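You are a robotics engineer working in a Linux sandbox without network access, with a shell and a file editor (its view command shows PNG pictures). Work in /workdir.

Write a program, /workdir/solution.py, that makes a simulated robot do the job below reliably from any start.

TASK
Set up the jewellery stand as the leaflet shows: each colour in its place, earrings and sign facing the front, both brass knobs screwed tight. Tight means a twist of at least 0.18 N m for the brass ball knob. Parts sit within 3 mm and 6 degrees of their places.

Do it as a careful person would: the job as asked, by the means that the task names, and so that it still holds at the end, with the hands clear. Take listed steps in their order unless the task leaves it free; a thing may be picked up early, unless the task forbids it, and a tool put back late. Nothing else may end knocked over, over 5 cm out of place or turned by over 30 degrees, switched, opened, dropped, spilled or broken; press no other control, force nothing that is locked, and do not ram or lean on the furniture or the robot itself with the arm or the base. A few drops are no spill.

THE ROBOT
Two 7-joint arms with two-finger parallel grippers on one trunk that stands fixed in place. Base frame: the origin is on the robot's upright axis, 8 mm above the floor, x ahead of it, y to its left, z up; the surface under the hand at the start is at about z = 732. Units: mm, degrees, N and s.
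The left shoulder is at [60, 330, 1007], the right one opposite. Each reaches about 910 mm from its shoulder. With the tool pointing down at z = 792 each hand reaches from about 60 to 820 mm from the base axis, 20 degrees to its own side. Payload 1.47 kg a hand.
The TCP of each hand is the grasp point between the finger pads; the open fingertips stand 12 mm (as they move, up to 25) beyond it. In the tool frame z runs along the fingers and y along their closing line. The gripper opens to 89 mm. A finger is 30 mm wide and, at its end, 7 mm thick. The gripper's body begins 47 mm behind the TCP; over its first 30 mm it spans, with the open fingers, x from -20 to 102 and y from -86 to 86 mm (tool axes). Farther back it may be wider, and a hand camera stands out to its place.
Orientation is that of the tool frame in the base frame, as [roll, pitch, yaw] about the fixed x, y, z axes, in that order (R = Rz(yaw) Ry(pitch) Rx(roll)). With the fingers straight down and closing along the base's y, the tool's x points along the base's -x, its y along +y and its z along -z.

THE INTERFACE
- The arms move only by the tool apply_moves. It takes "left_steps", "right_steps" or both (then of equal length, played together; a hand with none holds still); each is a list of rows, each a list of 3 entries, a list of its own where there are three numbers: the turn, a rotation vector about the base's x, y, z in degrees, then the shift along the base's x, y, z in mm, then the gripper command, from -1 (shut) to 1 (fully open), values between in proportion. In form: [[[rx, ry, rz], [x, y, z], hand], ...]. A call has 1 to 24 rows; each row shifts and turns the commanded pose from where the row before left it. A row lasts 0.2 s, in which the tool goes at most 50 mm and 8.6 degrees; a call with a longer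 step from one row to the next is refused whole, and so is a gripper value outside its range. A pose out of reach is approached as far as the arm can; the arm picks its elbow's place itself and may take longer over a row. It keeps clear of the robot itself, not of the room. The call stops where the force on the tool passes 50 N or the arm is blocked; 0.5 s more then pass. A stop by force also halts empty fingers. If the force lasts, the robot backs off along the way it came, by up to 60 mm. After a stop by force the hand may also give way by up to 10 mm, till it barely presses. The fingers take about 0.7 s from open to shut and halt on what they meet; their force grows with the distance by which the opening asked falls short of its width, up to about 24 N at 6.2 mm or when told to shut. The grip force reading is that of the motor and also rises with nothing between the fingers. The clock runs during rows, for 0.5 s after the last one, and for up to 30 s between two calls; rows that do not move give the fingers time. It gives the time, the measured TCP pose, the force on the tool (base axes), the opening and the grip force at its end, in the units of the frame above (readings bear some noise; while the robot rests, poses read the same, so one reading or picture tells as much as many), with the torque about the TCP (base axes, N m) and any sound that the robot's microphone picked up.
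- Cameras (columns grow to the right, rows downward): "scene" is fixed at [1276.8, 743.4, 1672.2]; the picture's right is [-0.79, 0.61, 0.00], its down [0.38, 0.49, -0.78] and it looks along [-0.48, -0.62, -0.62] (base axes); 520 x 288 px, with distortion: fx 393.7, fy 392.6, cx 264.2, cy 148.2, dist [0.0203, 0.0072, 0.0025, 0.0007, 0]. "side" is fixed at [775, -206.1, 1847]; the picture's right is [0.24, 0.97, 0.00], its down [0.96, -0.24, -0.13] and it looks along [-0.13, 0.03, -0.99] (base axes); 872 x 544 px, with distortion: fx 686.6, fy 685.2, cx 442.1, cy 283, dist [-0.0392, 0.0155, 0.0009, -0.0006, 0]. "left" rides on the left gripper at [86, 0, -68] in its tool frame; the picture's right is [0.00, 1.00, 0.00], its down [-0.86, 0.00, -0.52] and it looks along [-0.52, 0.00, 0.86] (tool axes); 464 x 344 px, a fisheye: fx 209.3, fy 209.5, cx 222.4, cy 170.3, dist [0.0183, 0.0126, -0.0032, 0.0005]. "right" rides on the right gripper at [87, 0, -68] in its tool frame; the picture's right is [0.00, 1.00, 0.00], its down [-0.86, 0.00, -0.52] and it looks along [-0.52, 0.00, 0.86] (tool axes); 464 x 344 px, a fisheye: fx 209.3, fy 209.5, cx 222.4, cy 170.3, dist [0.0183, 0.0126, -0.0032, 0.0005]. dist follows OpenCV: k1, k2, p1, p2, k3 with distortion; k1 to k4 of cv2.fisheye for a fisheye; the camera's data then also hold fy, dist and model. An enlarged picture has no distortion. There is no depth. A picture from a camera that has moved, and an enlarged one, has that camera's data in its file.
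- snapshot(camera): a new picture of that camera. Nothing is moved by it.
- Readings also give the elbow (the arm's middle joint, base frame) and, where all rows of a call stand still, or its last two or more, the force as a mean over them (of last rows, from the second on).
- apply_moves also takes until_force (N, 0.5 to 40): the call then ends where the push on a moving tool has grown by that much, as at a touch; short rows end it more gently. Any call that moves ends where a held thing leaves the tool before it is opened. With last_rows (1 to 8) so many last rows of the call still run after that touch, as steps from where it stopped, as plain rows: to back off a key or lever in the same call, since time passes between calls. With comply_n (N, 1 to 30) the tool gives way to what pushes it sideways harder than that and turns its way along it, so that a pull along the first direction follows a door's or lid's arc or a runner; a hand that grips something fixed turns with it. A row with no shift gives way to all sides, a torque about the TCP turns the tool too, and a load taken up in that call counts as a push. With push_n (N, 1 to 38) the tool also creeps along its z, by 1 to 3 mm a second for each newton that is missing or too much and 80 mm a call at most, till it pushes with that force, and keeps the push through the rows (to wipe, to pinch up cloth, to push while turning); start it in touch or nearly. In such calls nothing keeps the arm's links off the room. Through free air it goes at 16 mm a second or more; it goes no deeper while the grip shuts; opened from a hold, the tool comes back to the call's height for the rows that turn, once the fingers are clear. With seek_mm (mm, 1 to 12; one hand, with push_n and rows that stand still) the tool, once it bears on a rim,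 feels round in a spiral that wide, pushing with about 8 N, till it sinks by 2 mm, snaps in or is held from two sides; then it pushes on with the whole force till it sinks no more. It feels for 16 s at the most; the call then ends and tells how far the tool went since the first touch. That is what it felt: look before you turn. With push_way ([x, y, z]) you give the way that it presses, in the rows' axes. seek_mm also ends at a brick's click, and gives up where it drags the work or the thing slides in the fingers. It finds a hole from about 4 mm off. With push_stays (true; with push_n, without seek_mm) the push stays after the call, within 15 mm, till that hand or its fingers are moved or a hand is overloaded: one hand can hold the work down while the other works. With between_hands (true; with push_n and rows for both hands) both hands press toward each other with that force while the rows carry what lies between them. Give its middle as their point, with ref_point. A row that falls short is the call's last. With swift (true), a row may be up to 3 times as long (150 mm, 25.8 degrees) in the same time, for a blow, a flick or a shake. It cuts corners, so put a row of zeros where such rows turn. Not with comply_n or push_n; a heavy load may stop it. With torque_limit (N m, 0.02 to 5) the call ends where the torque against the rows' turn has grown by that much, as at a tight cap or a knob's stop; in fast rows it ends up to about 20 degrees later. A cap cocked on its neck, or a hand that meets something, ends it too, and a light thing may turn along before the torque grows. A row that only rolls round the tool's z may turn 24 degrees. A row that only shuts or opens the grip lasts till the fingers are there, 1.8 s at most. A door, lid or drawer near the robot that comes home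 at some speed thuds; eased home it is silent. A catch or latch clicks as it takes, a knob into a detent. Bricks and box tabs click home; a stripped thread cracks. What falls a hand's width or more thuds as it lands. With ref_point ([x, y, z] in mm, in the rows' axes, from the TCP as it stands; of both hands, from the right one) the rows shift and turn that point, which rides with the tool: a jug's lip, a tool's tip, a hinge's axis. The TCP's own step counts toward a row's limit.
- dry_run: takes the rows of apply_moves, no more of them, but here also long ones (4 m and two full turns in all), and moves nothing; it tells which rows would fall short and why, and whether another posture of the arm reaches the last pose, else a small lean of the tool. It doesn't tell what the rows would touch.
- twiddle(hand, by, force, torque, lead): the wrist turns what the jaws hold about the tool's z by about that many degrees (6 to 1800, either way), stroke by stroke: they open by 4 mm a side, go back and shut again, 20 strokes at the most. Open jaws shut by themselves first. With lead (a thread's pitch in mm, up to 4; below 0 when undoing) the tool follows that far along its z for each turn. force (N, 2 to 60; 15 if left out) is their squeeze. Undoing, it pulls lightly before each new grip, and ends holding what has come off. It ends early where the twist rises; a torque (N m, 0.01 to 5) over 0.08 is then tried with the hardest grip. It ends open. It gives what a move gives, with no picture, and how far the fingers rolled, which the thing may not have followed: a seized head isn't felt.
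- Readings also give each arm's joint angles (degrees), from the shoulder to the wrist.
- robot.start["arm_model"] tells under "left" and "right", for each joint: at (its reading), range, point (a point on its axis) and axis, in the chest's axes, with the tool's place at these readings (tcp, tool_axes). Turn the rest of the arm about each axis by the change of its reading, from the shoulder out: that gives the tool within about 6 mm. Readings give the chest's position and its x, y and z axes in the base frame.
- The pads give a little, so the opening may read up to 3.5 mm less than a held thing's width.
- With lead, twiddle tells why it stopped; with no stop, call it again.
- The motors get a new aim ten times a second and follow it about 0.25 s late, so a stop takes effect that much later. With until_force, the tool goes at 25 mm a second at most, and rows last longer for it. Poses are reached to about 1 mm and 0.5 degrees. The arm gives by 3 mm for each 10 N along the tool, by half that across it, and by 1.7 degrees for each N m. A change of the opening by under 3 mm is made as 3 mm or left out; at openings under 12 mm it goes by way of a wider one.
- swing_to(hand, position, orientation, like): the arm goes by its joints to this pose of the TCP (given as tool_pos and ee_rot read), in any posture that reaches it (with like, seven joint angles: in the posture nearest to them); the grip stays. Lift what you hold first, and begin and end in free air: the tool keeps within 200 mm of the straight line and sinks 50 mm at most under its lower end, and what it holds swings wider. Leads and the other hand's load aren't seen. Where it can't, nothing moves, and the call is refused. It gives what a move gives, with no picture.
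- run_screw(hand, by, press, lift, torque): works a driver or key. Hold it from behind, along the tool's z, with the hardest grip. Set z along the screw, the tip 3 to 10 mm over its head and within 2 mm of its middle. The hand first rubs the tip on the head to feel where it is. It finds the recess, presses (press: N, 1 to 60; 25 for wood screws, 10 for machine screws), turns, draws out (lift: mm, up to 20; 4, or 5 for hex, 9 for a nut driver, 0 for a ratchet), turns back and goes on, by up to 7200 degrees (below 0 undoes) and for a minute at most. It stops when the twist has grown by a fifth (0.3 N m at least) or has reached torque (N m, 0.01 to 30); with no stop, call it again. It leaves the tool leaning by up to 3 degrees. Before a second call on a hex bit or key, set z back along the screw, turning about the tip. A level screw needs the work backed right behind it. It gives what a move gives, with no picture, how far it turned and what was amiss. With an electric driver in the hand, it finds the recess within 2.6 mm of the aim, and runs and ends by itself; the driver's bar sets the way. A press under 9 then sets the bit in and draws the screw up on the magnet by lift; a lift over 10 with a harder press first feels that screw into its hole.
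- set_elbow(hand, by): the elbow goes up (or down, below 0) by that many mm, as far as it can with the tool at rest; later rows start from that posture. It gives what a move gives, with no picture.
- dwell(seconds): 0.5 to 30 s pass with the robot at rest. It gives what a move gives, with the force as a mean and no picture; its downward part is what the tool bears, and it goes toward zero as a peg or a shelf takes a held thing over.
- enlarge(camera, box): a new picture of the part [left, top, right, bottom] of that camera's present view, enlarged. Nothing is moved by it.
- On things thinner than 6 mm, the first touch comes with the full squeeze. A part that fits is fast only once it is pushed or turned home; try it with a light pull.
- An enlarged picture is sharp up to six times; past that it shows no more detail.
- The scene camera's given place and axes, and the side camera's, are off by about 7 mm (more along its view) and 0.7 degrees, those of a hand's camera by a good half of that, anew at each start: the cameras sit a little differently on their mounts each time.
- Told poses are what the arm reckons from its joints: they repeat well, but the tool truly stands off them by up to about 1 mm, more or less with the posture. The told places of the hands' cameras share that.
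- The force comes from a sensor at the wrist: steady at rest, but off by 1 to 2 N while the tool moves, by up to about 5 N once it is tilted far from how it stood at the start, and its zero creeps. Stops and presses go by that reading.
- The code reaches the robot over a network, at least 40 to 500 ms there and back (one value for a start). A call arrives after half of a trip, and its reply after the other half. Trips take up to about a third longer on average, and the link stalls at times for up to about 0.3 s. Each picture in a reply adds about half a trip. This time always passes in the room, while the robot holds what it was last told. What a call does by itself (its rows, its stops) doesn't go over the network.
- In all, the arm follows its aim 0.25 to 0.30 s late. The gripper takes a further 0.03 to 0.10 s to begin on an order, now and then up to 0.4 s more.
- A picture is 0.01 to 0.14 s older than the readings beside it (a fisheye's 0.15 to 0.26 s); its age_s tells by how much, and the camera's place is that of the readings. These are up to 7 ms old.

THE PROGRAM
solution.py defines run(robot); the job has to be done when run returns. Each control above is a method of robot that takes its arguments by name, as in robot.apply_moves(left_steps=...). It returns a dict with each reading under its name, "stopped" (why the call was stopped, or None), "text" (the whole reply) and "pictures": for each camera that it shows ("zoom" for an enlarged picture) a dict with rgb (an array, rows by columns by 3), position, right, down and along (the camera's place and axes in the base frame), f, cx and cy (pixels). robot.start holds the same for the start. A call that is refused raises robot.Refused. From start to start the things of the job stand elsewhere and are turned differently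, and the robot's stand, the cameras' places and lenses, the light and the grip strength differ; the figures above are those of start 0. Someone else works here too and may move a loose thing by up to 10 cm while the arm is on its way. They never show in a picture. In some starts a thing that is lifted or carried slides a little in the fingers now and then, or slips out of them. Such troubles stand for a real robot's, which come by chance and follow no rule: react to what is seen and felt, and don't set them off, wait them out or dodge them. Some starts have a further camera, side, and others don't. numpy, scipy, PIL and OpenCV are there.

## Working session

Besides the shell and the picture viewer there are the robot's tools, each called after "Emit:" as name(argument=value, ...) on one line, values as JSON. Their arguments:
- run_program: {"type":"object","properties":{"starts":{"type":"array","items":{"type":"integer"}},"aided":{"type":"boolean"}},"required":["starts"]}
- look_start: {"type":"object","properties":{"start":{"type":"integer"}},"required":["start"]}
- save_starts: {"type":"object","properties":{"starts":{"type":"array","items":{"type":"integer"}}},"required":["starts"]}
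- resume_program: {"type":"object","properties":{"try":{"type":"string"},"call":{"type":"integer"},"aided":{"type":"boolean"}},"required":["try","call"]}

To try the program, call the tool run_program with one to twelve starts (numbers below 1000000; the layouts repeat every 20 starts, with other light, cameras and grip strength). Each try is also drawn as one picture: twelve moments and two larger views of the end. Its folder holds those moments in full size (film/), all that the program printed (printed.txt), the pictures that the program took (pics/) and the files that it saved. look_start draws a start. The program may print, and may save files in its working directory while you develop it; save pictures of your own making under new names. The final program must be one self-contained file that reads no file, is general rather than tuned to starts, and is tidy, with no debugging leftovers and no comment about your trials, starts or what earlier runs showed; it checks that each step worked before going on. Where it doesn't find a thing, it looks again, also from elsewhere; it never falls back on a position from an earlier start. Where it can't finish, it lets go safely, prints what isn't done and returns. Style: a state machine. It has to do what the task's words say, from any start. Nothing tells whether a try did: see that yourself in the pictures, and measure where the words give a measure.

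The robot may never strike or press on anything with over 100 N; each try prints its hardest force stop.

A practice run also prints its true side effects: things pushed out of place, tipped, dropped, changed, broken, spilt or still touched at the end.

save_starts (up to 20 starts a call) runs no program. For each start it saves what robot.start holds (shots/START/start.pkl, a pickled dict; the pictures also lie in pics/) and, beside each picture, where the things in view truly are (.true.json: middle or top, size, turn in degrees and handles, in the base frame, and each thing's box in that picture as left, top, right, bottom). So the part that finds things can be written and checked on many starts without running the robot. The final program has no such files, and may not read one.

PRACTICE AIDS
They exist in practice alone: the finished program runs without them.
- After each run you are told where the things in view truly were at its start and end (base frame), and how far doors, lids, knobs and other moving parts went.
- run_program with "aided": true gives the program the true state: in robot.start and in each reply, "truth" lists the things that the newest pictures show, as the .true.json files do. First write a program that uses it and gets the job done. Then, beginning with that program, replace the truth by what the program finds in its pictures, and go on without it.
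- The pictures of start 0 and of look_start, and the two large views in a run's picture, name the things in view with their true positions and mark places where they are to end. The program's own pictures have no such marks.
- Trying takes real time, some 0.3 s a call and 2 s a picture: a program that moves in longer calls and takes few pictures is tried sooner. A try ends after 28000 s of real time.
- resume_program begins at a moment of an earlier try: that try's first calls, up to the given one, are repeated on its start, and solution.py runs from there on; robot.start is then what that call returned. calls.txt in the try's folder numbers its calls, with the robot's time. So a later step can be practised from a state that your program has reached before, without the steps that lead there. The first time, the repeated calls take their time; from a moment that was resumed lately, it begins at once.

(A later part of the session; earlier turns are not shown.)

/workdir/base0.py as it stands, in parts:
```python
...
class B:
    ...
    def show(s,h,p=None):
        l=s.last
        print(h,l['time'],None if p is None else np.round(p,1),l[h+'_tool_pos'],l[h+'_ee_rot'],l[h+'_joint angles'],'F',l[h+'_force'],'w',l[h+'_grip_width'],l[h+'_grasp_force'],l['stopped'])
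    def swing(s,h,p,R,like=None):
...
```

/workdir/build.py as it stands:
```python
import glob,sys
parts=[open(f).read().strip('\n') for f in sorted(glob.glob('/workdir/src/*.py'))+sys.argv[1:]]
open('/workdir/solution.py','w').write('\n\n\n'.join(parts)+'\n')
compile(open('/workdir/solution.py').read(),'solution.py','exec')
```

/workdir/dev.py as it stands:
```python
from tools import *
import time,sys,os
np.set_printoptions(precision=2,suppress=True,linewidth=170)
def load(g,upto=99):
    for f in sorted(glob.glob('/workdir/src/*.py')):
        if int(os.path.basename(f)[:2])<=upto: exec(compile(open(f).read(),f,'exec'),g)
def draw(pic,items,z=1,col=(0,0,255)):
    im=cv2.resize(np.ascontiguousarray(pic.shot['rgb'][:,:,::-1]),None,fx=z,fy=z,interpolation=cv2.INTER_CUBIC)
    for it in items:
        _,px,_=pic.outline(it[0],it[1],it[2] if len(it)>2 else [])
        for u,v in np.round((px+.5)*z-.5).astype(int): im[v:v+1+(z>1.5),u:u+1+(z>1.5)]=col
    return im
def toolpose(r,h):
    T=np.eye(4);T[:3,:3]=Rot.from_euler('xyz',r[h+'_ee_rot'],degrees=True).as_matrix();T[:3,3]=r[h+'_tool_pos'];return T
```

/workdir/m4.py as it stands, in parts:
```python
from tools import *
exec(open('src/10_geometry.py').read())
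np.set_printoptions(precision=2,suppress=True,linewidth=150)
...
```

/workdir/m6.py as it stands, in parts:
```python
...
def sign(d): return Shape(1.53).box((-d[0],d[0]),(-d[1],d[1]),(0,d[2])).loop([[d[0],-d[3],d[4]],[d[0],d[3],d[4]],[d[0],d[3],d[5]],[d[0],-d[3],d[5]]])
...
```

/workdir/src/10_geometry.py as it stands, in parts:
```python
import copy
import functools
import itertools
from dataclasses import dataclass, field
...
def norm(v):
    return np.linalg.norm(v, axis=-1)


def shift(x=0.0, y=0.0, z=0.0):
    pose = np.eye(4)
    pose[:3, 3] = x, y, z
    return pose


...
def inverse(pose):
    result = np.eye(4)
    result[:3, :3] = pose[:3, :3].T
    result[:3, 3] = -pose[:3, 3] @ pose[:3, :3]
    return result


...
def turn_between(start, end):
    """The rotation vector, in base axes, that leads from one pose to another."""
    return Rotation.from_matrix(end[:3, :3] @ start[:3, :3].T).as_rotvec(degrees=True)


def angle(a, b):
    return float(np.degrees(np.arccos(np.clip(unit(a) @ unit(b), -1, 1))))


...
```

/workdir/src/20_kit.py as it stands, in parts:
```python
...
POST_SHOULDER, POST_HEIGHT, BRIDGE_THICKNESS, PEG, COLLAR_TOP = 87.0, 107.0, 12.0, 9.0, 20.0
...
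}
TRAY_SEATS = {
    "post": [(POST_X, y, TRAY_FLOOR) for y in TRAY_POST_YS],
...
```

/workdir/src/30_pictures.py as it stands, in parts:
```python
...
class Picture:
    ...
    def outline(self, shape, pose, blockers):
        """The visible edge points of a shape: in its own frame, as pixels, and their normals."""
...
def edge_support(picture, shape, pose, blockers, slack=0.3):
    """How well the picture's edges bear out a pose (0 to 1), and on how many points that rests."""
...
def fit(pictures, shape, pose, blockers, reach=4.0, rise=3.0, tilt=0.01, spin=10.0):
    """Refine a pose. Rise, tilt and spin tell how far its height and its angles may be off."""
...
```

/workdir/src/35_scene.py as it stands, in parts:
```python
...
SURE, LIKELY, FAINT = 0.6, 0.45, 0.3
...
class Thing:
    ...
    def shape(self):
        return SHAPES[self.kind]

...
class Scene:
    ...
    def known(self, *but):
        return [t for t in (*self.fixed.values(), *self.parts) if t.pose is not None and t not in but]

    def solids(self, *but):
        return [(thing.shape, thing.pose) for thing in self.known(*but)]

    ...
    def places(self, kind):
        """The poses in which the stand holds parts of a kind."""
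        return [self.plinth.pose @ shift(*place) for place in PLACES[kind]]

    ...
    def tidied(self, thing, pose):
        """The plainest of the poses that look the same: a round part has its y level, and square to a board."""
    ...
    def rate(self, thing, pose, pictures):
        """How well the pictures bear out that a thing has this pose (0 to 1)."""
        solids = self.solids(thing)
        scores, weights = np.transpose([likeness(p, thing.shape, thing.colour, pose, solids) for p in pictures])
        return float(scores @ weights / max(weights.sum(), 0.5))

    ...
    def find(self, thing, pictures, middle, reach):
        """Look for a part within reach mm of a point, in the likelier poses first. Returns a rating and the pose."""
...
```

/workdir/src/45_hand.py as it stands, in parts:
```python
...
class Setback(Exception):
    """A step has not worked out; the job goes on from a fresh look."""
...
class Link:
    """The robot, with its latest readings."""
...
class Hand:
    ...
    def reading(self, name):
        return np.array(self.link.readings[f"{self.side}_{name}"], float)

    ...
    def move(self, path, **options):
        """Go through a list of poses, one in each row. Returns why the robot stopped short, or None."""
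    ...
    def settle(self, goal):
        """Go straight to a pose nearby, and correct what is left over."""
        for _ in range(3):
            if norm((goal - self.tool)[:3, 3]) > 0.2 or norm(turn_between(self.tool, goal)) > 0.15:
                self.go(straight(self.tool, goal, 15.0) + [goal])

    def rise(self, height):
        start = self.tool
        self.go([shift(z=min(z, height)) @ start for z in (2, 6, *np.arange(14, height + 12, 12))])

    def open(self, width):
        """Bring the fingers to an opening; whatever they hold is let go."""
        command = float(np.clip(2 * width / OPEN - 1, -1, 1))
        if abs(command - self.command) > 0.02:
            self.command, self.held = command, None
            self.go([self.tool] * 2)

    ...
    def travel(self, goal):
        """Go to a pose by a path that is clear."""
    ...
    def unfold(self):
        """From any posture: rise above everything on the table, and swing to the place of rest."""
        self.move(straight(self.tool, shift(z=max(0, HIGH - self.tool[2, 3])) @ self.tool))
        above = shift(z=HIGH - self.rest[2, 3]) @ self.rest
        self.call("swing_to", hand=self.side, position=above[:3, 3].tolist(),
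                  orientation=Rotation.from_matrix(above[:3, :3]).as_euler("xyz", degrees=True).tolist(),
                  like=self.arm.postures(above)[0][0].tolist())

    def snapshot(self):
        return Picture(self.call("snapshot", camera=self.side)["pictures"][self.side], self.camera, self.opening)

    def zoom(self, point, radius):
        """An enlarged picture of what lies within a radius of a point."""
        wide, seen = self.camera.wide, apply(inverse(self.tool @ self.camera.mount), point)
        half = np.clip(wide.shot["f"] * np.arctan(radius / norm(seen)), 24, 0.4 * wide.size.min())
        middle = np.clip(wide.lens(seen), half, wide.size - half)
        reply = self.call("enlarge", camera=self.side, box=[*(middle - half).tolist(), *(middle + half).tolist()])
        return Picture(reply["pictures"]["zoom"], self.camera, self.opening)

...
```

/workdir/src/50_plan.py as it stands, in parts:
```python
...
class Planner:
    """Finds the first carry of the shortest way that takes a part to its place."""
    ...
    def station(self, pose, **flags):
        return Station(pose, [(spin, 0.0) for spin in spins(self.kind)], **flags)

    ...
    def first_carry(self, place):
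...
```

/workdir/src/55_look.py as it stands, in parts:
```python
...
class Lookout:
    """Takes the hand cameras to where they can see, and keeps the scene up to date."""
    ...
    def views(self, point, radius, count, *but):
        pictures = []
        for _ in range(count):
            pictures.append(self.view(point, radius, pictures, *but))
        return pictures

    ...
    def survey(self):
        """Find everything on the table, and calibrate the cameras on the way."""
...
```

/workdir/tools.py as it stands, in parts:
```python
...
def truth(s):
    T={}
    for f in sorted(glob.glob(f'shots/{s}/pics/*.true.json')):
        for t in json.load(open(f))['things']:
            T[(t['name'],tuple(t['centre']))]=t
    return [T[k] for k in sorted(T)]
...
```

```bash
cd /workdir && cat src/45_hand.py src/50_plan.py src/55_look.py
```

```text
# ---------------------------------------------------------------------------
# The hands: moving, gripping and looking
# ---------------------------------------------------------------------------

ROWS_PER_CALL = 24
HIGH = 1130.0


class Setback(Exception):
    """A step has not worked out; the job goes on from a fresh look."""


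class Slipped(Setback):
    """The held part has left the fingers."""


def pointing_down(point, azimuth, lean=0.0):
    """A tool pose with the camera's side toward the azimuth, and the fingers leaning that way."""
    return shift(*point) @ turn(azimuth * Z) @ turn(-lean * Y) @ turn(180 * X)


def straight(start, end, step=30.0):
    """The poses on a straight line, without the first, at most step mm apart."""
    count = int(max(norm(end[:3, 3] - start[:3, 3]) / step, norm(turn_between(start, end)) / 6)) + 1
    return [blend(start, end, share) for share in np.arange(1, count + 1) / count]


class Link:
    """The robot, with its latest readings."""

    def __init__(self, robot):
        self.robot, self.readings = robot, dict(robot.start)

    def call(self, name, **arguments):
        try:
            reply = getattr(self.robot, name)(**arguments)
        except self.robot.Refused as refusal:
            raise Setback(f"{name} was refused: {refusal}") from refusal
        self.readings.update(reply)
        return reply


class Hand:
    def __init__(self, link, scene, side):
        self.link, self.scene, self.side, self.sign = link, scene, side, 1 if side == "left" else -1
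        self.arm = Arm(link.readings, side)
        shot = link.readings["pictures"].get(side) or link.call("snapshot", camera=side)["pictures"][side]
        self.camera = Camera(shot, self.tool)
        self.rest = pointing_down([400, 600 * self.sign, HIGH - 60], 30 * self.sign, 5)
        self.other = None
        self.command, self.held, self.grip = 1.0, None, None

    def reading(self, name):
        return np.array(self.link.readings[f"{self.side}_{name}"], float)

    @property
    def tool(self):
        pose = shift(*self.reading("tool_pos"))
        pose[:3, :3] = Rotation.from_euler("xyz", self.reading("ee_rot"), degrees=True).as_matrix()
        return pose

    @property
    def opening(self):
        return float(np.clip(self.reading("grip_width"), 0, OPEN))

    def call(self, name, **arguments):
        reply = self.link.call(name, **arguments)
        if self.held:
            self.held.pose = self.tool @ self.grip
        return reply

    def move(self, path, **options):
        """Go through a list of poses, one in each row. Returns why the robot stopped short, or None."""
        width, poses = self.opening, [self.tool, *path]
        rows = [[turn_between(a, b).tolist(), (b - a)[:3, 3].tolist(), self.command] for a, b in zip(poses, path)]
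        for first in range(0, len(rows), ROWS_PER_CALL):
            steps = {f"{self.side}_steps": rows[first:first + ROWS_PER_CALL]}
            stopped = self.call("apply_moves", **steps, **options)["stopped"]
            if self.held and self.opening < 0.4 * width:
                raise Slipped(f"the {self.held} has slipped out of the fingers")
            if stopped:
                return stopped
        return None

    def go(self, path):
        """Move through free air."""
        stopped = self.move(path)
        if stopped:
            raise Setback(f"the {self.side} arm was stopped: {stopped}")

    def settle(self, goal):
        """Go straight to a pose nearby, and correct what is left over."""
        for _ in range(3):
            if norm((goal - self.tool)[:3, 3]) > 0.2 or norm(turn_between(self.tool, goal)) > 0.15:
                self.go(straight(self.tool, goal, 15.0) + [goal])

    def rise(self, height):
        start = self.tool
        self.go([shift(z=min(z, height)) @ start for z in (2, 6, *np.arange(14, height + 12, 12))])

    def open(self, width):
        """Bring the fingers to an opening; whatever they hold is let go."""
        command = float(np.clip(2 * width / OPEN - 1, -1, 1))
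        if abs(command - self.command) > 0.02:
            self.command, self.held = command, None
            self.go([self.tool] * 2)

    def room(self, tool, opening, *but):
        """The gap between the scene and the hand, with what it holds, at a pose."""
        gap = self.scene.room(hand_shape(round(opening)), tool, self.held, *but)
        return min(gap, self.scene.room(self.held.shape, tool @ self.grip, self.held)) if self.held else gap

    def passable(self, path):
        """Whether the arm can follow a path and keeps clear of the scene and of the other arm."""
        postures = self.arm.follow(self.reading("joint angles"), path)
        if postures is None:
            return False
        middles, radii = self.arm.balls(np.vstack([self.reading("joint angles"), postures]))
        gaps = self.scene.room_for_balls(middles, radii, self.held)
        if gaps.min() < min(5.0, gaps[0] - 1):
            return False
        poses = [self.tool, *path]
        ends = [(pose[:3, 3], self.room(pose, self.opening)) for pose in (poses[0], poses[-1])]
        for pose in (pose for a, b in zip(poses, path) for pose in straight(a, b, 14.0)):
            needed = min(9.0, *(gap - 1 + 0.15 * norm(pose[:3, 3] - end) for end, gap in ends))
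            if self.room(pose, self.opening) < needed:
                return False
        return True

    def routes(self, goal):
        """Paths to a pose, the lowest first: straight up, across as the joints go, and straight down."""
        start = self.tool
        if norm((goal - start)[:3, 3]) < 80 and norm(turn_between(start, goal)) < 25:
            yield straight(start, goal)
        for level in min(start[2, 3], goal[2, 3]) + np.array([0, 20, 45, 75, 110, 150, 200, 260, 330]):
            tops = []
            for end in (start, goal):
                inward = unit((self.arm.shoulder - end[:3, 3]) * [1, 1, 0])
                options = [shift(*(by * inward + max(0, level - end[2, 3]) * Z)) @ end for by in (0, 10, 25, 50, 100, 170)]
                postures, strains = self.arm.postures(options)
                tops += [(options[i], postures[i]) for i in np.flatnonzero(strains < np.inf)[:1]]
            if len(tops) == 2:
                (first, first_posture), (last, last_posture) = tops
                across = self.arm.forward(np.linspace(first_posture, last_posture, 200))[0]
                length = np.cumsum([max(norm((b - a)[:3, 3]) / (32 if self.held else 42), norm(turn_between(a, b)) / 6.5)
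                                    for a, b in zip(across, across[1:])])
                steps = np.flatnonzero(np.diff(np.floor(length), prepend=0))
                yield straight(start, first) + list(across[steps]) + [last] + straight(last, goal)

    def travel(self, goal):
        """Go to a pose by a path that is clear."""
        if goal is not self.rest:
            self.other.park()
        for _ in range(2):
            for path in self.routes(goal):
                if self.passable(path):
                    return self.go(path + [goal])
            self.call("set_elbow", hand=self.side, by=150)
        raise Setback(f"the {self.side} arm finds no clear way")

    def park(self):
        if norm((self.rest - self.tool)[:3, 3]) > 30:
            self.travel(self.rest)

    def unfold(self):
        """From any posture: rise above everything on the table, and swing to the place of rest."""
        self.move(straight(self.tool, shift(z=max(0, HIGH - self.tool[2, 3])) @ self.tool))
        above = shift(z=HIGH - self.rest[2, 3]) @ self.rest
        self.call("swing_to", hand=self.side, position=above[:3, 3].tolist(),
                  orientation=Rotation.from_matrix(above[:3, :3]).as_euler("xyz", degrees=True).tolist(),
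                  like=self.arm.postures(above)[0][0].tolist())

    def snapshot(self):
        return Picture(self.call("snapshot", camera=self.side)["pictures"][self.side], self.camera, self.opening)

    def zoom(self, point, radius):
        """An enlarged picture of what lies within a radius of a point."""
        wide, seen = self.camera.wide, apply(inverse(self.tool @ self.camera.mount), point)
        half = np.clip(wide.shot["f"] * np.arctan(radius / norm(seen)), 24, 0.4 * wide.size.min())
        middle = np.clip(wide.lens(seen), half, wide.size - half)
        reply = self.call("enlarge", camera=self.side, box=[*(middle - half).tolist(), *(middle + half).tolist()])
        return Picture(reply["pictures"]["zoom"], self.camera, self.opening)

    def viewpoint(self, point, distance, earlier=(), *but):
        """A pose from which the camera has a clear view of a point, from another side than the earlier pictures."""
        azimuth = heading(point - self.arm.shoulder)
        sides = np.array([turn(bearing * Z)[:3, :3] @ turn(slant * Y)[:3, 2]
                          for slant in (8, 20, 32, 45) for bearing in range(0, 360, 30)])
        targets = point + np.vstack([circle(8, 6, 6), [[0, 0, 6]]])
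        tools, costs = [], []
        for side in sides:
            eye = point + distance * side
            hidden = np.any([shape.hides(apply(inverse(pose), targets), apply(inverse(pose), eye))
                             for shape, pose in self.scene.solids(*but)], axis=0).mean()
            cost = (8 * hidden + abs(angle(side, Z) - 24) / 15
                    + sum(max(0, 32 - angle(side, picture.eye - point)) / 5 for picture in earlier))
            for twist, lean in itertools.product((-70, -35, 0, 35, 70), (0, 15, 30, 45)):
                tool = pointing_down(eye, azimuth + twist, lean) @ shift(*-self.camera.mount[:3, 3])
                off_centre = angle((tool @ self.camera.mount)[:3, :3] @ [0, -0.15, 1], -side)
                if off_centre < 24:
                    tools.append(tool)
                    costs.append(cost + (off_centre / 18) ** 2 + norm(turn_between(self.tool, tool)) / 150)
        postures, strains = self.arm.postures(tools)
        costs = np.where(self.scene.room_for_balls(*self.arm.balls(postures)) > 25, costs + strains, np.inf)
        for index in np.argsort(costs)[:np.isfinite(costs).sum()]:
            if tools[index][2, 3] > self.scene.table + 90 and self.room(tools[index], OPEN) >= 12:
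                return tools[index]
        return None
# ---------------------------------------------------------------------------
# Planning: which hand takes a part how, and where it is set down on the way
# ---------------------------------------------------------------------------

LEAST_ROOM = 0.9

# How parts are pinched: the part's tilt as in RESTS, the height of the pinched spot along its z, the
# closing axis, the width, how far the fingers reach down past that spot, and a cost.
PINCHES = {
    "post": [(0, 74, Y, 14, 14, 0), (90, 58, Y, 14, 5.5, 1)],
    "bridge": [(0, 7, X, 42, 5.6, 0)],
    "knob": [(0, 8.5, Y, 24, 6.5, 0), (100, 6.3, Y, 24, 8, 1)],
    "cone": [(0, 16, Y, 25, 5.5, 0), (106, 14.5, Y, 25, 9, 1)],
    "ring": [(0, 5.5, Y, 23, 4.2, 0), (50, 4, Y, 23, 5, 1), (90, 4, Y, 23, 6, 1)],
    "card": [(0, 58, X, 2.4, 8, 0)],
    "pad": [(0, 12, Y, 39.6, 5.5, 0), (90, 8, Y, 39.6, 4, 1), (180, 6, Y, 39.6, 6, 1)],
    "sign": [(0, 44, X, 3, 10, 0), (0, 42, Y, 58, 10, 1.5)],
}

# The tilts from which a part falls onto its base when it is let go.
RIGHTING = {"cone": (18, 28, 36), "knob": (15, 30), "ring": (15, 30, 45), "pad": (20, 40)}


@dataclass(eq=False)
class Grasp:
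    pose: np.ndarray
    width: float
    cost: float
    upright: bool
    axial: bool


@dataclass(eq=False)
class Station:
    """A place for a part: the pose in which it comes to rest, and those in which it may be taken or let go."""

    pose: np.ndarray
    variants: list
    seat: bool = False
    goal: bool = False
    reaches: dict = field(default_factory=dict)
    found: dict = field(default_factory=dict)


@dataclass
class Reach:
    """A way to reach a station: which of its variants, as seen from its pose, and how far the fingers open."""

    cost: float
    variant: np.ndarray
    opening: float


@dataclass
class Carry:
    cost: float
    hand: Hand
    grasp: Grasp
    pick: Reach
    put: Reach
    station: Station


@functools.lru_cache(maxsize=None)
def grasps(kind):
    """The poses of the tool in a part's frame: at several leans, with the part at the pads' middle or sides."""
    result = []
    for tilt, height, across, width, below, cost in PINCHES[kind]:
        sides = (0, 180) if tilt or SYMMETRY[kind] == 360 else (0,)
        for side, lean, aside in itertools.product(sides, (0, 10, -10, 20, -20, 29, -29, 38, -38, 47, -47), (0, 8.5, -8.5)):
            sine, cosine = np.sin(np.radians(lean)), np.cos(np.radians(lean))
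            depth = (below - 12.7 * abs(sine) - aside * sine - 3 * (1 - cosine)) / cosine
            if depth < (-2.5 if SYMMETRY[kind] else 2.5 if tilt else 0.8):
                continue
            tool = pointing_down([0, 0, 0], heading(across) - 90 + side, lean) @ shift(-aside, 0, depth - finger_tip(width))
            shallow = max(0, below - depth * cosine) / below
            result.append(Grasp(shift(z=height) @ turn(-tilt * Y) @ tool, width,
                                cost + 0.06 * abs(aside) + 1.5 * shallow, not tilt, not (tilt or lean or aside)))
    return sorted(result, key=lambda grasp: grasp.cost)


def spins(kind):
    return [turn(yaw * Z) for yaw in range(0, 360, SYMMETRY[kind] or 15)]


class Planner:
    """Finds the first carry of the shortest way that takes a part to its place."""

    def __init__(self, scene, hands, part):
        self.scene, self.hands, self.part, self.kind = scene, hands, part, part.kind

    def station(self, pose, **flags):
        return Station(pose, [(spin, 0.0) for spin in spins(self.kind)], **flags)

    def righting(self, pose, **flags):
        """A station at which the part may also be let go tilted, to fall onto its base."""
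        station, shape = self.station(pose, **flags), self.part.shape
        for yaw, tilt, spin in itertools.product(range(0, 360, SYMMETRY[self.kind] or 30), RIGHTING[self.kind],
                                                 range(0, 360, SYMMETRY[self.kind] or 360)):
            tilted = turn(yaw * Z) @ turn(tilt * Y, shape.corners[0][:, 2].min() / 2 * Z) @ turn(spin * Z)
            lift = shape.corners[0][:, 2].min() - apply(tilted, shape.corners[0])[:, 2].min()
            station.variants += [(shift(z=lift + fall) @ tilted, (tilt / 25) ** 2 + fall / 3) for fall in (1, 4, 8)]
        return station

    def waypoints(self, source, goal):
        """Stations where the part can wait for another grip, the least out of the way first."""
        scene, part, stations = self.scene, self.part, []
        lying = angle(source.pose[:3, 2], Z) > 15
        seats = scene.tray_seats(self.kind) + scene.places(self.kind) * (self.kind not in ("bridge", "knob"))
        sockets = [seat[:2, 3] for seat in scene.tray_seats("post")]
        for seat in seats:
            taken = any(norm((thing.pose - seat)[:3, 3]) < 8 for thing in scene.known(part) if thing.kind != "bridge")
            if not taken and norm((seat - goal.pose)[:3, 3]) > 10:
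                wide = self.kind == "cone" and norm(sockets - seat[:2, 3]).min() < 1
                stations.append(self.righting(seat) if wide and lying else self.station(seat, seat=True))
        if self.kind in ("knob", "ring", "pad"):
            stations += [self.righting(pose) if lying else self.station(pose) for pose in self.clear_spots()]
        return sorted(stations, key=lambda s: sum(norm((s.pose - end.pose)[:3, 3]) ** 1.2 for end in (source, goal)))

    def clear_spots(self):
        """Poses on the table, the trays and the plinth with level, bare ground all round."""
        scene, radius = self.scene, norm(self.part.shape.half_size[:2]) + 6
        marks = np.vstack([apply(board.pose, board.shape.points) for board in scene.boards])[:, :2]
        for x, y in itertools.product((-160, -120, -72, -28, 18, 60), range(-480, 481, 40)):
            point = apply(scene.row, [x, y, 0])
            pose = shift(z=scene.ground(point[None])[0] - point[2]) @ scene.row @ shift(x, y)
            if norm(marks - point[:2]).min() > radius \
                    and scene.room(self.part.shape, shift(z=20) @ pose, self.part, *scene.boards, most=20) >= 19 \
                    and all(norm((thing.middle - point)[:2]) > radius + 30 for thing in scene.known(self.part, *scene.boards)):
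                yield pose

    def candidates(self, station, hand):
        """For each grasp: the variants of a station that the arm can reach, with their costs, the cheapest first."""
        if hand not in station.reaches:
            usable = [grasp for grasp in grasps(self.kind) if grasp.axial or not (station.goal and self.kind == "knob")]
            station.reaches[hand] = self.within_reach(station, hand, usable)
        return station.reaches[hand]

    def within_reach(self, station, hand, usable):
        variants, extras = map(np.array, zip(*station.variants))
        tools = station.pose @ variants[None] @ np.array([grasp.pose for grasp in usable])[:, None]
        leans = np.degrees(np.arccos(np.clip(-tools[..., 2, 2], -1, 1)))
        stretches = norm(tools[..., :3, 3] - 247 * tools[..., :3, 2] - hand.arm.shoulder)
        which = np.argwhere((leans < 58) & (stretches < LONGEST_STRETCH + 80))
        result = {}
        if len(which):
            tools, leans = tools[tuple(which.T)], leans[tuple(which.T)]
            postures, strains = hand.arm.postures(tools)
            gaps = self.scene.room_for_balls(*hand.arm.balls(postures), self.part)
            costs = strains + (leans / 30) ** 2 + extras[which[:, 1]] + np.maximum(25 - gaps, 0) / 6
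            costs[gaps < 6] = np.inf
            for index in np.argsort(costs)[:np.isfinite(costs).sum()]:
                result.setdefault(usable[which[index, 0]], []).append((costs[index], variants[which[index, 1]]))
        return result

    def best_reach(self, station, hand, grasp, candidates):
        """The cheapest of the candidates that leaves room for the hand, or None."""
        best = None
        for cost, variant in candidates:
            if best and best.cost <= cost:
                break
            tool = station.pose @ variant @ grasp.pose
            for margin in (16, 10, 6):
                opening = max(13, round(grasp.width + margin))
                gap = self.scene.room(hand_shape(opening), tool, self.part, most=2)
                if gap < LEAST_ROOM:
                    continue
                gaps = [self.scene.room(hand_shape(opening), shift(z=z) @ tool, self.part, most=7) for z in (6, 25, 45)]
                total = cost + (16 - margin) / 10 + 4 * (1 - min(gaps) / 7) ** 2
                if min(gaps) >= LEAST_ROOM and (not best or total < best.cost) \
                        and hand.arm.postures(shift(z=45) @ tool)[1][0] < np.inf:
                    best = Reach(total, variant, opening)
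                if min(gaps) > 5:
                    break
        return best

    def reach(self, station, hand, grasp):
        if (hand, grasp) not in station.found:
            station.found[hand, grasp] = self.best_reach(station, hand, grasp, self.candidates(station, hand)[grasp])
        return station.found[hand, grasp]

    def carry(self, source, target):
        """The cheapest single carry from one station to another, or None."""
        best = None
        for hand in self.hands:
            puts = self.candidates(target, hand)
            picks = self.candidates(source, hand) if puts else {}
            bounds = [(g.cost + picks[g][0][0] + puts[g][0][0], g) for g in picks if g in puts]
            for bound, grasp in sorted(bounds, key=lambda entry: entry[0]):
                if best and best.cost <= bound:
                    break
                put = self.reach(target, hand, grasp)
                pick = put and self.reach(source, hand, grasp)
                if pick and (not best or grasp.cost + pick.cost + put.cost < best.cost):
                    best = Carry(grasp.cost + pick.cost + put.cost, hand, grasp, pick, put, target)
        return best

    def first_carry(self, place):
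        source, goal = self.station(self.part.pose), self.station(place, seat=True, goal=True)
        direct = self.carry(source, goal)
        if direct and direct.cost < 9:
            return direct
        ways, onward = [(direct.cost - 6, direct)] if direct else [], []
        waypoints = self.waypoints(source, goal)
        for station in waypoints:
            last = self.carry(station, goal)
            first = last and self.carry(source, station)
            onward += [station] if last else []
            ways += [(first.cost + last.cost, first)] if first else []
            if len(ways) >= 5:
                break
        for station in waypoints if not ways else ():
            first = self.carry(source, station)
            if first and any(self.carry(station, later) for later in onward[:6]):
                return first
        return min(ways, key=lambda way: way[0])[1] if ways else None
# ---------------------------------------------------------------------------
# Looking round
# ---------------------------------------------------------------------------


class Lookout:
    """Takes the hand cameras to where they can see, and keeps the scene up to date."""

    def __init__(self, scene, hands):
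        self.scene, self.hands = scene, hands

    def nearest_hands(self, point):
        return sorted(self.hands, key=lambda hand: norm(point - hand.arm.shoulder) + 0.2 * norm(point - hand.tool[:3, 3]))

    def view(self, point, radius, earlier=(), *but):
        """A picture of the surroundings of a point, from another side than the earlier ones."""
        for hand, farther in itertools.product(self.nearest_hands(point), (0, 80)):
            pose = hand.viewpoint(point, max(230, 1.7 * radius) + farther, earlier, *but)
            if pose is not None:
                hand.travel(pose)
                hand.open(OPEN)
                return hand.zoom(point, radius)
        raise Setback("no camera gets a view of the place")

    def views(self, point, radius, count, *but):
        pictures = []
        for _ in range(count):
            pictures.append(self.view(point, radius, pictures, *but))
        return pictures

    def finger_views(self, hand):
        """Pictures of the hand's own fingers, which also tell roughly where its camera sits."""
        views = []
        for opening in (44, OPEN):
            hand.open(opening)
            hand.call("dwell", seconds=0.5)
            views.append(hand.zoom(hand.tool[:3, 3], 0.8 * opening))
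        sights = [(view, finger_shape(view.opening), lambda by, tool=view.tool: tool @ shift(*by), None) for view in views]
        hand.camera.mount = shift(*-adjust(sights, [5, 5, 5], 10)) @ hand.camera.mount
        return views

    def find_furniture(self, pictures):
        """Find the plinth, the trays and the leaflet. Returns whether all of them were found."""
        scene = self.scene
        for thing in scene.fixed.values():
            thing.pose = None
        score, scene.plinth.pose = scene.find_fixed(scene.plinth, pictures, [680, 0], 320, range(0, 360, 4))
        if score < LIKELY:
            return False
        scene.table, yaws = scene.plinth.pose[2, 3], heading(scene.row[:3, 0]) + np.arange(-40, 41, 4)
        for tray, side in zip(scene.boards[1:], (-1, 1)):
            score, tray.pose = scene.find_fixed(tray, pictures, apply(scene.row, 350 * side * Y), 140, yaws)
            tray.pose[2, 3] = scene.table
            if score < 0.7 * LIKELY:
                return False
        score, scene.leaflet.pose = scene.find_leaflet(pictures)
        return score > 0.7 * LIKELY

    def survey(self):
        """Find everything on the table, and calibrate the cameras on the way."""
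        scene, overviews, fingers = self.scene, [], []
        for x, y in ((620, 300), (600, 200), (560, 400)):
            for hand in self.hands:
                hand.go(straight(hand.tool, pointing_down([x, y * hand.sign, 1095], -10 * hand.sign, 20)))
                fingers += self.finger_views(hand)
                overviews.append(hand.snapshot())
                hand.go(straight(hand.tool, hand.rest))
            if self.find_furniture(overviews):
                break
        else:
            raise Setback("the plinth, its trays and the leaflet were not all found")
        close = {board.kind: self.views(board.middle - 20 * X, 215, 2) for board in scene.boards[::-1]}
        scene.calibrate([hand.camera for hand in self.hands], sum(close.values(), overviews), fingers)
        scene.leaflet.pose = scene.find_leaflet(overviews)[1]
        for picture in overviews:
            scene.balance_colours(picture)
        for part in sorted(scene.parts, key=lambda part: (part.colour == "grey", -part.shape.radius)):
            tray = tray_of(part.kind)
            score, pose = scene.find(part, close[tray], scene.fixed[tray].middle, 250)
            if score > FAINT:
                part.pose = scene.tidied(part, pose)
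```

```bash
cd /workdir && cat t2.py t3.py e1.py; ls runs v
```

```text
from dev import *
load(globals())
def setup(f):
    L=pickle.load(open(f,'rb'));S=L[-1]['start'];T=L[-1]['truth'];C=pickle.load(open(f.replace('.pkl','.cal'),'rb'))
    cams={h:Camera(S['pictures'][h],toolpose(S,h)) for h in('left','right')}
    for h,c in cams.items(): c.mount,c.gains=C['cams'][h]
    get=lambda t,h=None:[Picture(l['pic'],cams[l['cam']],l['read'][l['cam']+'_grip_width']) for l in L[:-1] if l['tag']==t and h in(None,l['cam'])]
    sc=Scene();sc.table=C['table']
    for k,W in C['poses'].items(): sc.fixed[k].pose=W
    return sc,get,T
def err(t,W,T):
    c=[x for x in T if (t.kind in x['name'].replace('earring','').replace('ring cone','cone')) and (t.colour in x['name'] or t.kind not in LEAFLET_COLOURS)]
    if not c or W is None: return -1,0
    m=apply(W,t.shape.middle);x=min(c,key=lambda x:norm(m-x['centre']))
    return norm(m-x['centre']),angle(W[:3,2],Z)-x['tilt']
if __name__=='__main__':
  for f in sorted(glob.glob('data/??.pkl'))[int(sys.argv[1])::2]:
    sc,get,T=setup(f);o=f[5:7];t0=time.time()
    P={k:get('areazoom',h)+get('areazoom2',h) for k,h in(('frame tray','right'),('jewellery tray','left'))}
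    for t in sorted(sc.parts,key=lambda t:(t.kind=='cone',-t.shape.radius)):
        s,W=sc.find(t,P[tray_of(t.kind)],sc.fixed[tray_of(t.kind)].middle,230);e=err(t,W,T)
        o+=f' {t.kind[:2]}{100*s:.0f}'+(f'({e[0]:.0f},{e[1]:.0f})' if e[0]>2 or abs(e[1])>5 else '')
        if s>.3:
            t.pose=W
            if sc.turned_round(t,P[tray_of(t.kind)]): o+='FLIP'
    t=[t for t in sc.parts if t.colour=='teal'][0];pp=get('teal')+get('teal2')
    if pp:
        s,W=sc.find(t,pp,t.middle,25);e=err(t,W,T);o+=' | teal %.0f(%.0f,%.0f)'%(100*s,*e)
        if f[5:7] in('20','26','53','52','54','48'): montage([draw(p,[(t.shape,W,sc.solids(t))]) for p in pp],2,f'v/teal{f[5:7]}.png')
    print(o,'%.0fs'%(time.time()-t0),flush=True)
from t2 import *
class R:
    Refused=KeyError
def world(f):
    sc,get,T=setup(f)
    c=f.replace('.pkl','.parts')
    if not os.path.exists(c):
        P={k:get('areazoom',h)+get('areazoom2',h) for k,h in(('frame tray','right'),('jewellery tray','left'))}
        for t in sorted(sc.parts,key=lambda t:(t.kind=='cone',-t.shape.radius)):
            s,t.pose=sc.find(t,P[tray_of(t.kind)],sc.fixed[tray_of(t.kind)].middle,230)
            if t.colour=='teal': s,t.pose=sc.find(t,get('teal')+get('teal2'),t.middle,25)
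        pickle.dump([t.pose for t in sc.parts],open(c,'wb'))
    for t,W in zip(sc.parts,pickle.load(open(c,'rb'))): t.pose=sc.tidied(t,W)
    r=R();r.start=pickle.load(open(f,'rb'))[-1]['start'];link=Link(r)
    hands=[Hand(link,sc,h) for h in('left','right')]
    return sc,hands
if __name__=='__main__':
  fs=sorted(glob.glob('data/??.pkl'))[int(sys.argv[1])::2] if int(sys.argv[1])<2 else [f'data/{a}.pkl' for a in sys.argv[1:]]
  for f in fs:
    sc,hands=world(f);o=f[5:7];t0=time.time();done=[]
    for kind in PLACES:
        tray=sc.fixed[tray_of(kind)].middle
        for i,place in sorted(enumerate(sc.places(kind)),key=lambda e:-norm(e[1][:3,3]-tray)):
            c=[t for t in sc.parts if t.kind==kind and t not in done and (kind not in LEAFLET_COLOURS or t.colour==LEAFLET_COLOURS[kind][i])]
            t=min(c,key=lambda t:angle(t.pose[:3,2],Z));o+=' '+kind[:2]
            for n in range(4):
                cr=Planner(sc,hands,t).first_carry(place)
                if cr is None: o+='XXXX';break
                o+='%s%.0f'%(cr.hand.side[0].upper(),cr.cost)
                t.pose=cr.station.pose
                if cr.station.goal: break
            t.pose=place;done.append(t)
    print(o,'%.0fs'%(time.time()-t0),flush=True)
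import pickle,time
np.set_printoptions(precision=1,suppress=True,linewidth=170)
def run(robot):
    link=Link(robot);sc=Scene();L,R=hands=[Hand(link,sc,h) for h in('left','right')];L.other,R.other=R,L
    for h in hands: h.unfold()
    sc.parts=[]
    lo=Lookout(sc,hands);lo.survey()
    def gap(h,q):
        m,r=h.arm.balls(q);g=sc.leaflet.shape.distance(apply(inverse(sc.leaflet.pose),m[0]))-r
        return round(float(g.min()),1),int(g.argmin())
    for h,x,y,lean in((R,60,100,25),(R,60,130,40),(R,120,100,45),(R,30,160,32),(L,60,-130,28),(L,60,-130,45),(L,0,-200,38),(R,-20,60,52)):
        p=apply(sc.row,[x,y,0]);az=heading(p-h.arm.shoulder)
        T=[pointing_down(p+z*Z,az,lean) for z in range(300,56,-3)];q,st=h.arm.postures(T)
        ok=[i for i in range(len(T)) if st[i]<np.inf and gap(h,q[i])[0]>12]
        if not ok: print('skip',x,y,lean);continue
        i0=ok[-1]
        try: h.travel(T[i0])
        except Setback as e: print(e);continue
        o=''
        for t in T[i0:]:
            q0=h.arm.follow(h.reading('joint angles'),[t]);stp=h.move([t]);qq=h.reading('joint angles');g=gap(h,qq)
            if g[0]<8: o+=' %s/%.1f'%(g[0],(h.tool-t)[2,3])
            if stp or g[0]<-14 or (h.tool-t)[2,3]>2.5: break
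        print(h.side,x,y,lean,g,'stretch %.0f'%norm(h.arm.forward(qq[None])[1][0,4]-h.arm.shoulder),qq,o,(stp or '')[30:80])
        h.move(straight(h.tool,T[i0]))
runs:
002_start1
003_start2
004_start2
005_start20
005_start21
005_start26
005_start35
006_start42
006_start43
006_start44
006_start45
006_start47
006_start48
006_start49
006_start50
006_start51
006_start52
006_start53
006_start54
007_start56
007_start57
007_start58
007_start59
008_start0
009_start7
010_start0
011_start10

v:
a.png
b.png
c.png
teal20.png
teal26.png
teal48.png
teal52.png
teal53.png
teal54.png
```

View /workdir/start0/pics/000_side.png

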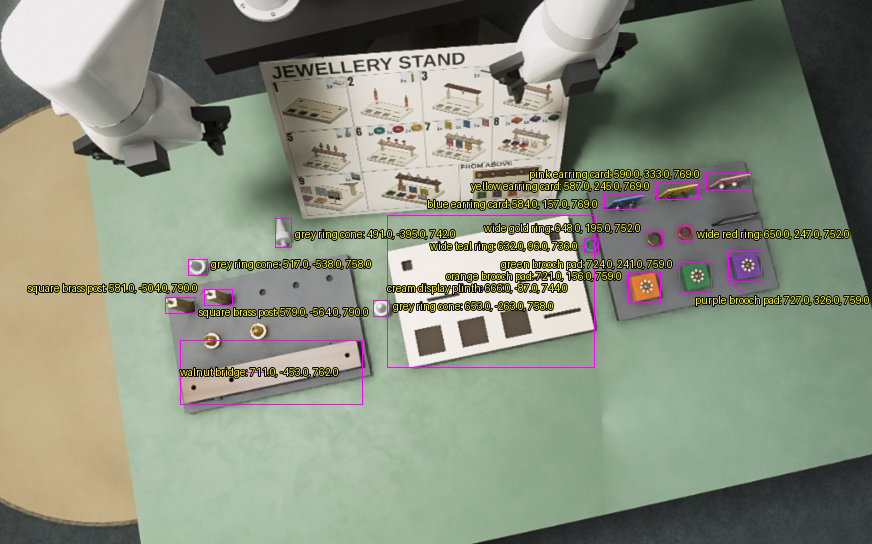

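Emit:
save_starts(starts=[100,101,102,103,104,105,106,107,108,109,110,111,112,113,114,115,116,117,118,119])

```text
shots/100: start.pkl, pics/000_scene.true.json, pics/000_right.true.json, pics/000_left.true.json, pics/000_side.true.json
shots/101: start.pkl, pics/000_scene.true.json, pics/000_right.true.json, pics/000_left.true.json, pics/000_side.true.json
shots/102: start.pkl, pics/000_scene.true.json, pics/000_right.true.json, pics/000_left.true.json, pics/000_side.true.json
shots/103: start.pkl, pics/000_scene.true.json, pics/000_right.true.json, pics/000_left.true.json, pics/000_side.true.json
shots/104: start.pkl, pics/000_scene.true.json, pics/000_right.true.json, pics/000_left.true.json, pics/000_side.true.json
shots/105: start.pkl, pics/000_scene.true.json, pics/000_right.true.json, pics/000_left.true.json, pics/000_side.true.json
shots/106: start.pkl, pics/000_scene.true.json, pics/000_right.true.json, pics/000_left.true.json, pics/000_side.true.json
shots/107: start.pkl, pics/000_scene.true.json, pics/000_right.true.json, pics/000_left.true.json, pics/000_side.true.json
shots/108: start.pkl, pics/000_scene.true.json, pics/000_right.true.json, pics/000_left.true.json, pics/000_side.true.json
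shots/109: start.pkl, pics/000_scene.true.json, pics/000_right.true.json, pics/000_left.true.json, pics/000_side.true.json
shots/110: start.pkl, pics/000_scene.true.json, pics/000_right.true.json, pics/000_left.true.json, pics/000_side.true.json
shots/111: start.pkl, pics/000_scene.true.json, pics/000_right.true.json, pics/000_left.true.json, pics/000_side.true.json
shots/112: start.pkl, pics/000_scene.true.json, pics/000_right.true.json, pics/000_left.true.json, pics/000_side.true.json
shots/113: start.pkl, pics/000_scene.true.json, pics/000_right.true.json, pics/000_left.true.json, pics/000_side.true.json
shots/114: start.pkl, pics/000_scene.true.json, pics/000_right.true.json, pics/000_left.true.json, pics/000_side.true.json
shots/115: start.pkl, pics/000_scene.true.json, pics/000_right.true.json, pics/000_left.true.json, pics/000_side.true.json
shots/116: start.pkl, pics/000_scene.true.json, pics/000_right.true.json, pics/000_left.true.json, pics/000_side.true.json
shots/117: start.pkl, pics/000_scene.true.json, pics/000_right.true.json, pics/000_left.true.json, pics/000_side.true.json
shots/118: start.pkl, pics/000_scene.true.json, pics/000_right.true.json, pics/000_left.true.json, pics/000_side.true.json
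shots/119: start.pkl, pics/000_scene.true.json, pics/000_right.true.json, pics/000_left.true.json, pics/000_side.true.json
```

Emit:
save_starts(starts=[134,154,174,194,214,234,254,274])

```text
shots/134: start.pkl, pics/000_scene.true.json, pics/000_right.true.json, pics/000_left.true.json, pics/000_side.true.json
shots/154: start.pkl, pics/000_scene.true.json, pics/000_right.true.json, pics/000_left.true.json, pics/000_side.true.json
shots/174: start.pkl, pics/000_scene.true.json, pics/000_right.true.json, pics/000_left.true.json, pics/000_side.true.json
shots/194: start.pkl, pics/000_scene.true.json, pics/000_right.true.json, pics/000_left.true.json, pics/000_side.true.json
shots/214: start.pkl, pics/000_scene.true.json, pics/000_right.true.json, pics/000_left.true.json, pics/000_side.true.json
shots/234: start.pkl, pics/000_scene.true.json, pics/000_right.true.json, pics/000_left.true.json, pics/000_side.true.json
shots/254: start.pkl, pics/000_scene.true.json, pics/000_right.true.json, pics/000_left.true.json, pics/000_side.true.json
shots/274: start.pkl, pics/000_scene.true.json, pics/000_right.true.json, pics/000_left.true.json, pics/000_side.true.json
```

```bash
cd /workdir && cat m10.py && cat > m10.py <<'E'
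from tools import *
import os
R={}
for s in sorted(int(d) for d in os.listdir('shots')):
    b=[t for t in truth(s) if 'bridge' in t['name']]
    if not b: continue
    b=b[0];c=np.array(b['centre'][:2])-[60,-330];a=np.radians(b['yaw'] if 'yaw' in b else b['turn']);u=np.array([np.cos(a),np.sin(a)])
    n=np.array([u[1],-u[0]]);n*=np.sign(n[0]);u=np.array([-n[1],n[0]])
    R.setdefault(s%20,[]).append('%d:%.0f/%.0f'%(s,c@n,-c@u))
for k in sorted(R): print(k,' '.join(R[k]))
E
python3 m10.py
```

```text
from t3 import *
for s in range(20):
    T=truth(s);b=[t for t in T if 'bridge' in t['name']][0];W=shift(*b['centre'])@turn(Z*(b['yaw']%180-90))
    print(s,b['centre'],b['yaw']%180-90,apply(inverse(W),[60,-330,0])[:2].round(), end=' | ' if s%2==0 else '\n')
0 0:655/100 100:655/100
1 1:770/46 101:770/46
2 2:753/-0 102:753/-0
3 3:799/142 103:799/142
4 4:703/137 104:752/87
5 5:664/27 105:664/27
6 6:778/113 106:778/113
7 7:708/24 107:708/24
8 8:767/-24 108:767/-24
9 9:674/2 109:674/2
10 10:677/92 110:677/92
11 11:609/-79 111:609/-79
12 12:762/-53 112:762/-53
13 13:746/-50 113:746/-50
14 14:849/14 114:849/13 134:849/13 154:849/14 174:849/13 194:849/14 214:849/14 234:849/13 254:849/13 274:849/13
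15 15:769/23 115:769/23
16 16:672/-26 116:672/-26
17 17:780/148 117:780/148
18 18:662/80 118:662/80
19 19:734/104 119:734/104
```

```bash
cd /workdir
python3 - <<'E'
import re
p='src/45_hand.py';s=open(p).read()
s=s.replace('''    def room(self, tool, opening, *but):''','''    def pinch(self, part, width):
        """Shut the fingers on a part of a known width."""
        self.open(0)
        if not max(0.3 * width, width - 4) < self.opening < width + 4:
            raise Setback(f"the fingers have shut to {self.opening:.1f} mm, not on the {part}")
        self.held, self.grip = part, inverse(self.tool) @ part.pose

    def room(self, tool, opening, *but):''')
open(p,'w').write(s)
p='src/20_kit.py';s=open(p).read()
s=s.replace('''TRAY_SEATS = {''','''# What each part is set on or into, and how far above its place it begins to engage.
FITS = {"post": ("plinth", 15), "bridge": ("post", 20), "knob": ("post", 8), "cone": ("bridge", PEG),
        "ring": ("cone", 33), "card": ("plinth", 12), "pad": ("plinth", 5), "sign": ("plinth", 12)}
TRAY_SEATS = {''')
open(p,'w').write(s)
p='src/10_geometry.py';s=open(p).read()
s=s.replace("import copy\n","import copy\nimport enum\n")
open(p,'w').write(s)
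E
cat >> src/55_look.py <<'E'

    def locate(self, part):
        """Measure the pose of a part from nearby. Returns whether it is about where it was thought to be."""
        scene = self.scene
        pictures = self.views(part.middle, part.shape.radius + 30, 2, part)
        score, pose = scene.find(part, pictures, part.middle, 25)
        if score > 0.9 * LIKELY:
            part.pose = scene.tidied(part, pose)
        return score > 0.9 * LIKELY
E
cat > e2.py <<'E'
import pickle,time
np.set_printoptions(precision=2,suppress=True,linewidth=170)
N=[0]
def show(pic,items,tag):
    im=np.ascontiguousarray(pic.shot['rgb'][:,:,::-1])
    for it in items:
        _,px,_=pic.outline(it[0],it[1],it[2] if len(it)>2 else [])
        for u,v in np.round(px).astype(int): im[v,u]=(0,0,255)
    N[0]+=1;cv2.imwrite('o%03d_%s.png'%(N[0],tag),im)
def d(a,b): return np.r_[(b-a)[:3,3],turn_between(a,b)]
def dump(sc,hands,name):
    pickle.dump(dict(table=sc.table,fixed={k:t.pose for k,t in sc.fixed.items()},parts=[t.pose for t in sc.parts],cams=[(h.camera.mount,h.camera.gains) for h in hands]),open(name,'wb'))
def restore(sc,hands,name):
    S=pickle.load(open(name,'rb'));sc.table=S['table']
    for k,t in sc.fixed.items(): t.pose=S['fixed'][k]
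    for t,p in zip(sc.parts,S['parts']): t.pose=p
    for h,c in zip(hands,S['cams']): h.camera.mount,h.camera.gains=c
def fetch(sc,hands,lo,part,place):
    old=part.pose;print('==',part,lo.locate(part),d(old,part.pose))
    c=Planner(sc,hands,part).first_carry(place);h=c.hand
    tool=part.pose@c.pick.variant@c.grasp.pose
    print(h.side,'cost %.1f'%c.cost,c.station.goal,'lean %.0f'%angle(tool[:3,2],-Z),c.pick.opening,c.put.opening)
    h.open(c.pick.opening);h.travel(shift(z=45)@tool)
    pic=h.zoom(part.middle,part.shape.radius+15)
    P=fit([pic],part.shape,part.pose,sc.solids(part),2.5,.01,.01,3);print(' hover',d(part.pose,P),'%.2f'%sc.rate(part,P,[pic]));part.pose=P
    show(pic,[(part.shape,P,sc.solids(part))],'hover')
    tool=part.pose@c.pick.variant@c.grasp.pose
    print(' down',h.move([shift(z=z)@tool for z in (40,32,24,16,10,5,2,0,0)],until_force=6),d(tool,h.tool));h.settle(tool)
    h.pinch(part,c.grasp.width);print(' width',h.opening,h.reading('grasp_force'),h.reading('force'),d(tool,h.tool))
    h.rise(22);print(' lifted',h.opening,h.reading('force'))
    entry=FITS[part.kind][1] if c.station.seat else 0
    want=c.station.pose@c.put.variant
    h.travel(shift(z=entry+12)@want@inverse(h.grip))
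    for z in (entry+4,entry+2):
        pic=h.zoom((part.middle+want[:3,3])/2,part.shape.radius+22)
        sol=sc.solids(part)
        P=fit([pic],part.shape,part.pose,sol,2.5,.01,3,3);F=fit([pic],part.shape,part.pose,sol,2.5,5,3,3)
        print(' inhand',d(part.pose,P),'%.2f'%sc.rate(part,P,[pic]),'free',d(P,F),'%.2f'%sc.rate(part,F,[pic]))
        part.pose=P;h.grip=inverse(h.tool)@P
        sup=min([t for t in sc.known(part) if t.kind==FITS[part.kind][0]],key=lambda t:norm(t.middle-want[:3,3])) if c.station.goal else min(sc.boards,key=lambda t:norm(t.middle-want[:3,3]))
        if part.kind=='bridge':
            show(pic,[(part.shape,P,sol)],'align')
            sup=sc.plinth;pic=h.snapshot()
        Q=fit([pic],sup.shape,sup.pose,sc.solids(sup),2.5,.01,.01,.2);want=Q@inverse(sup.pose)@c.station.pose@c.put.variant
        print(' support',d(c.station.pose@c.put.variant,want),edge_support(pic,sup.shape,Q,sc.solids(sup)))
        show(pic,[(part.shape,P,sol),(sup.shape,Q,sc.solids(sup))],'align')
        h.settle(shift(z=z)@want@inverse(h.grip))
    goal=want@inverse(h.grip)
    st=h.move([shift(z=z)@goal for z in np.arange(entry+1,-7,-1.)],until_force=5)
    print(' seat',st,d(goal,h.tool),h.reading('force'),h.reading('wrist_torque'))
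    return c
def leave(sc,h,c,part):
    h.open(c.put.opening);h.rise(45)
    pic=h.zoom(part.middle,part.shape.radius+15);want=c.station.pose@c.put.variant
    P=fit([pic],part.shape,part.pose,sc.solids(part),2.5,3,3,3);print(' after',d(want,P),'%.2f'%sc.rate(part,P,[pic]))
    show(pic,[(part.shape,P,sc.solids(part))],'after')
def begin(robot,name=None):
    link=Link(robot);sc=Scene();L,R=hands=[Hand(link,sc,h) for h in('left','right')];L.other,R.other=R,L
    lo=Lookout(sc,hands)
    if name: restore(sc,hands,name)
    else:
        for h in hands: h.unfold()
        lo.survey()
    return link,sc,hands,lo
E
cat > e3.py <<'E'
def run(robot):
    link,sc,hands,lo=begin(robot)
    for i in (1,0):
        part=sc.parts[i];c=fetch(sc,hands,lo,part,sc.places('post')[i]);leave(sc,c.hand,c,part)
    dump(sc,hands,'s.pkl')
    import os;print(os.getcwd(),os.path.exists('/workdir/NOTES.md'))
E
python3 build.py e2.py e3.py
```

```text
(no output)
```

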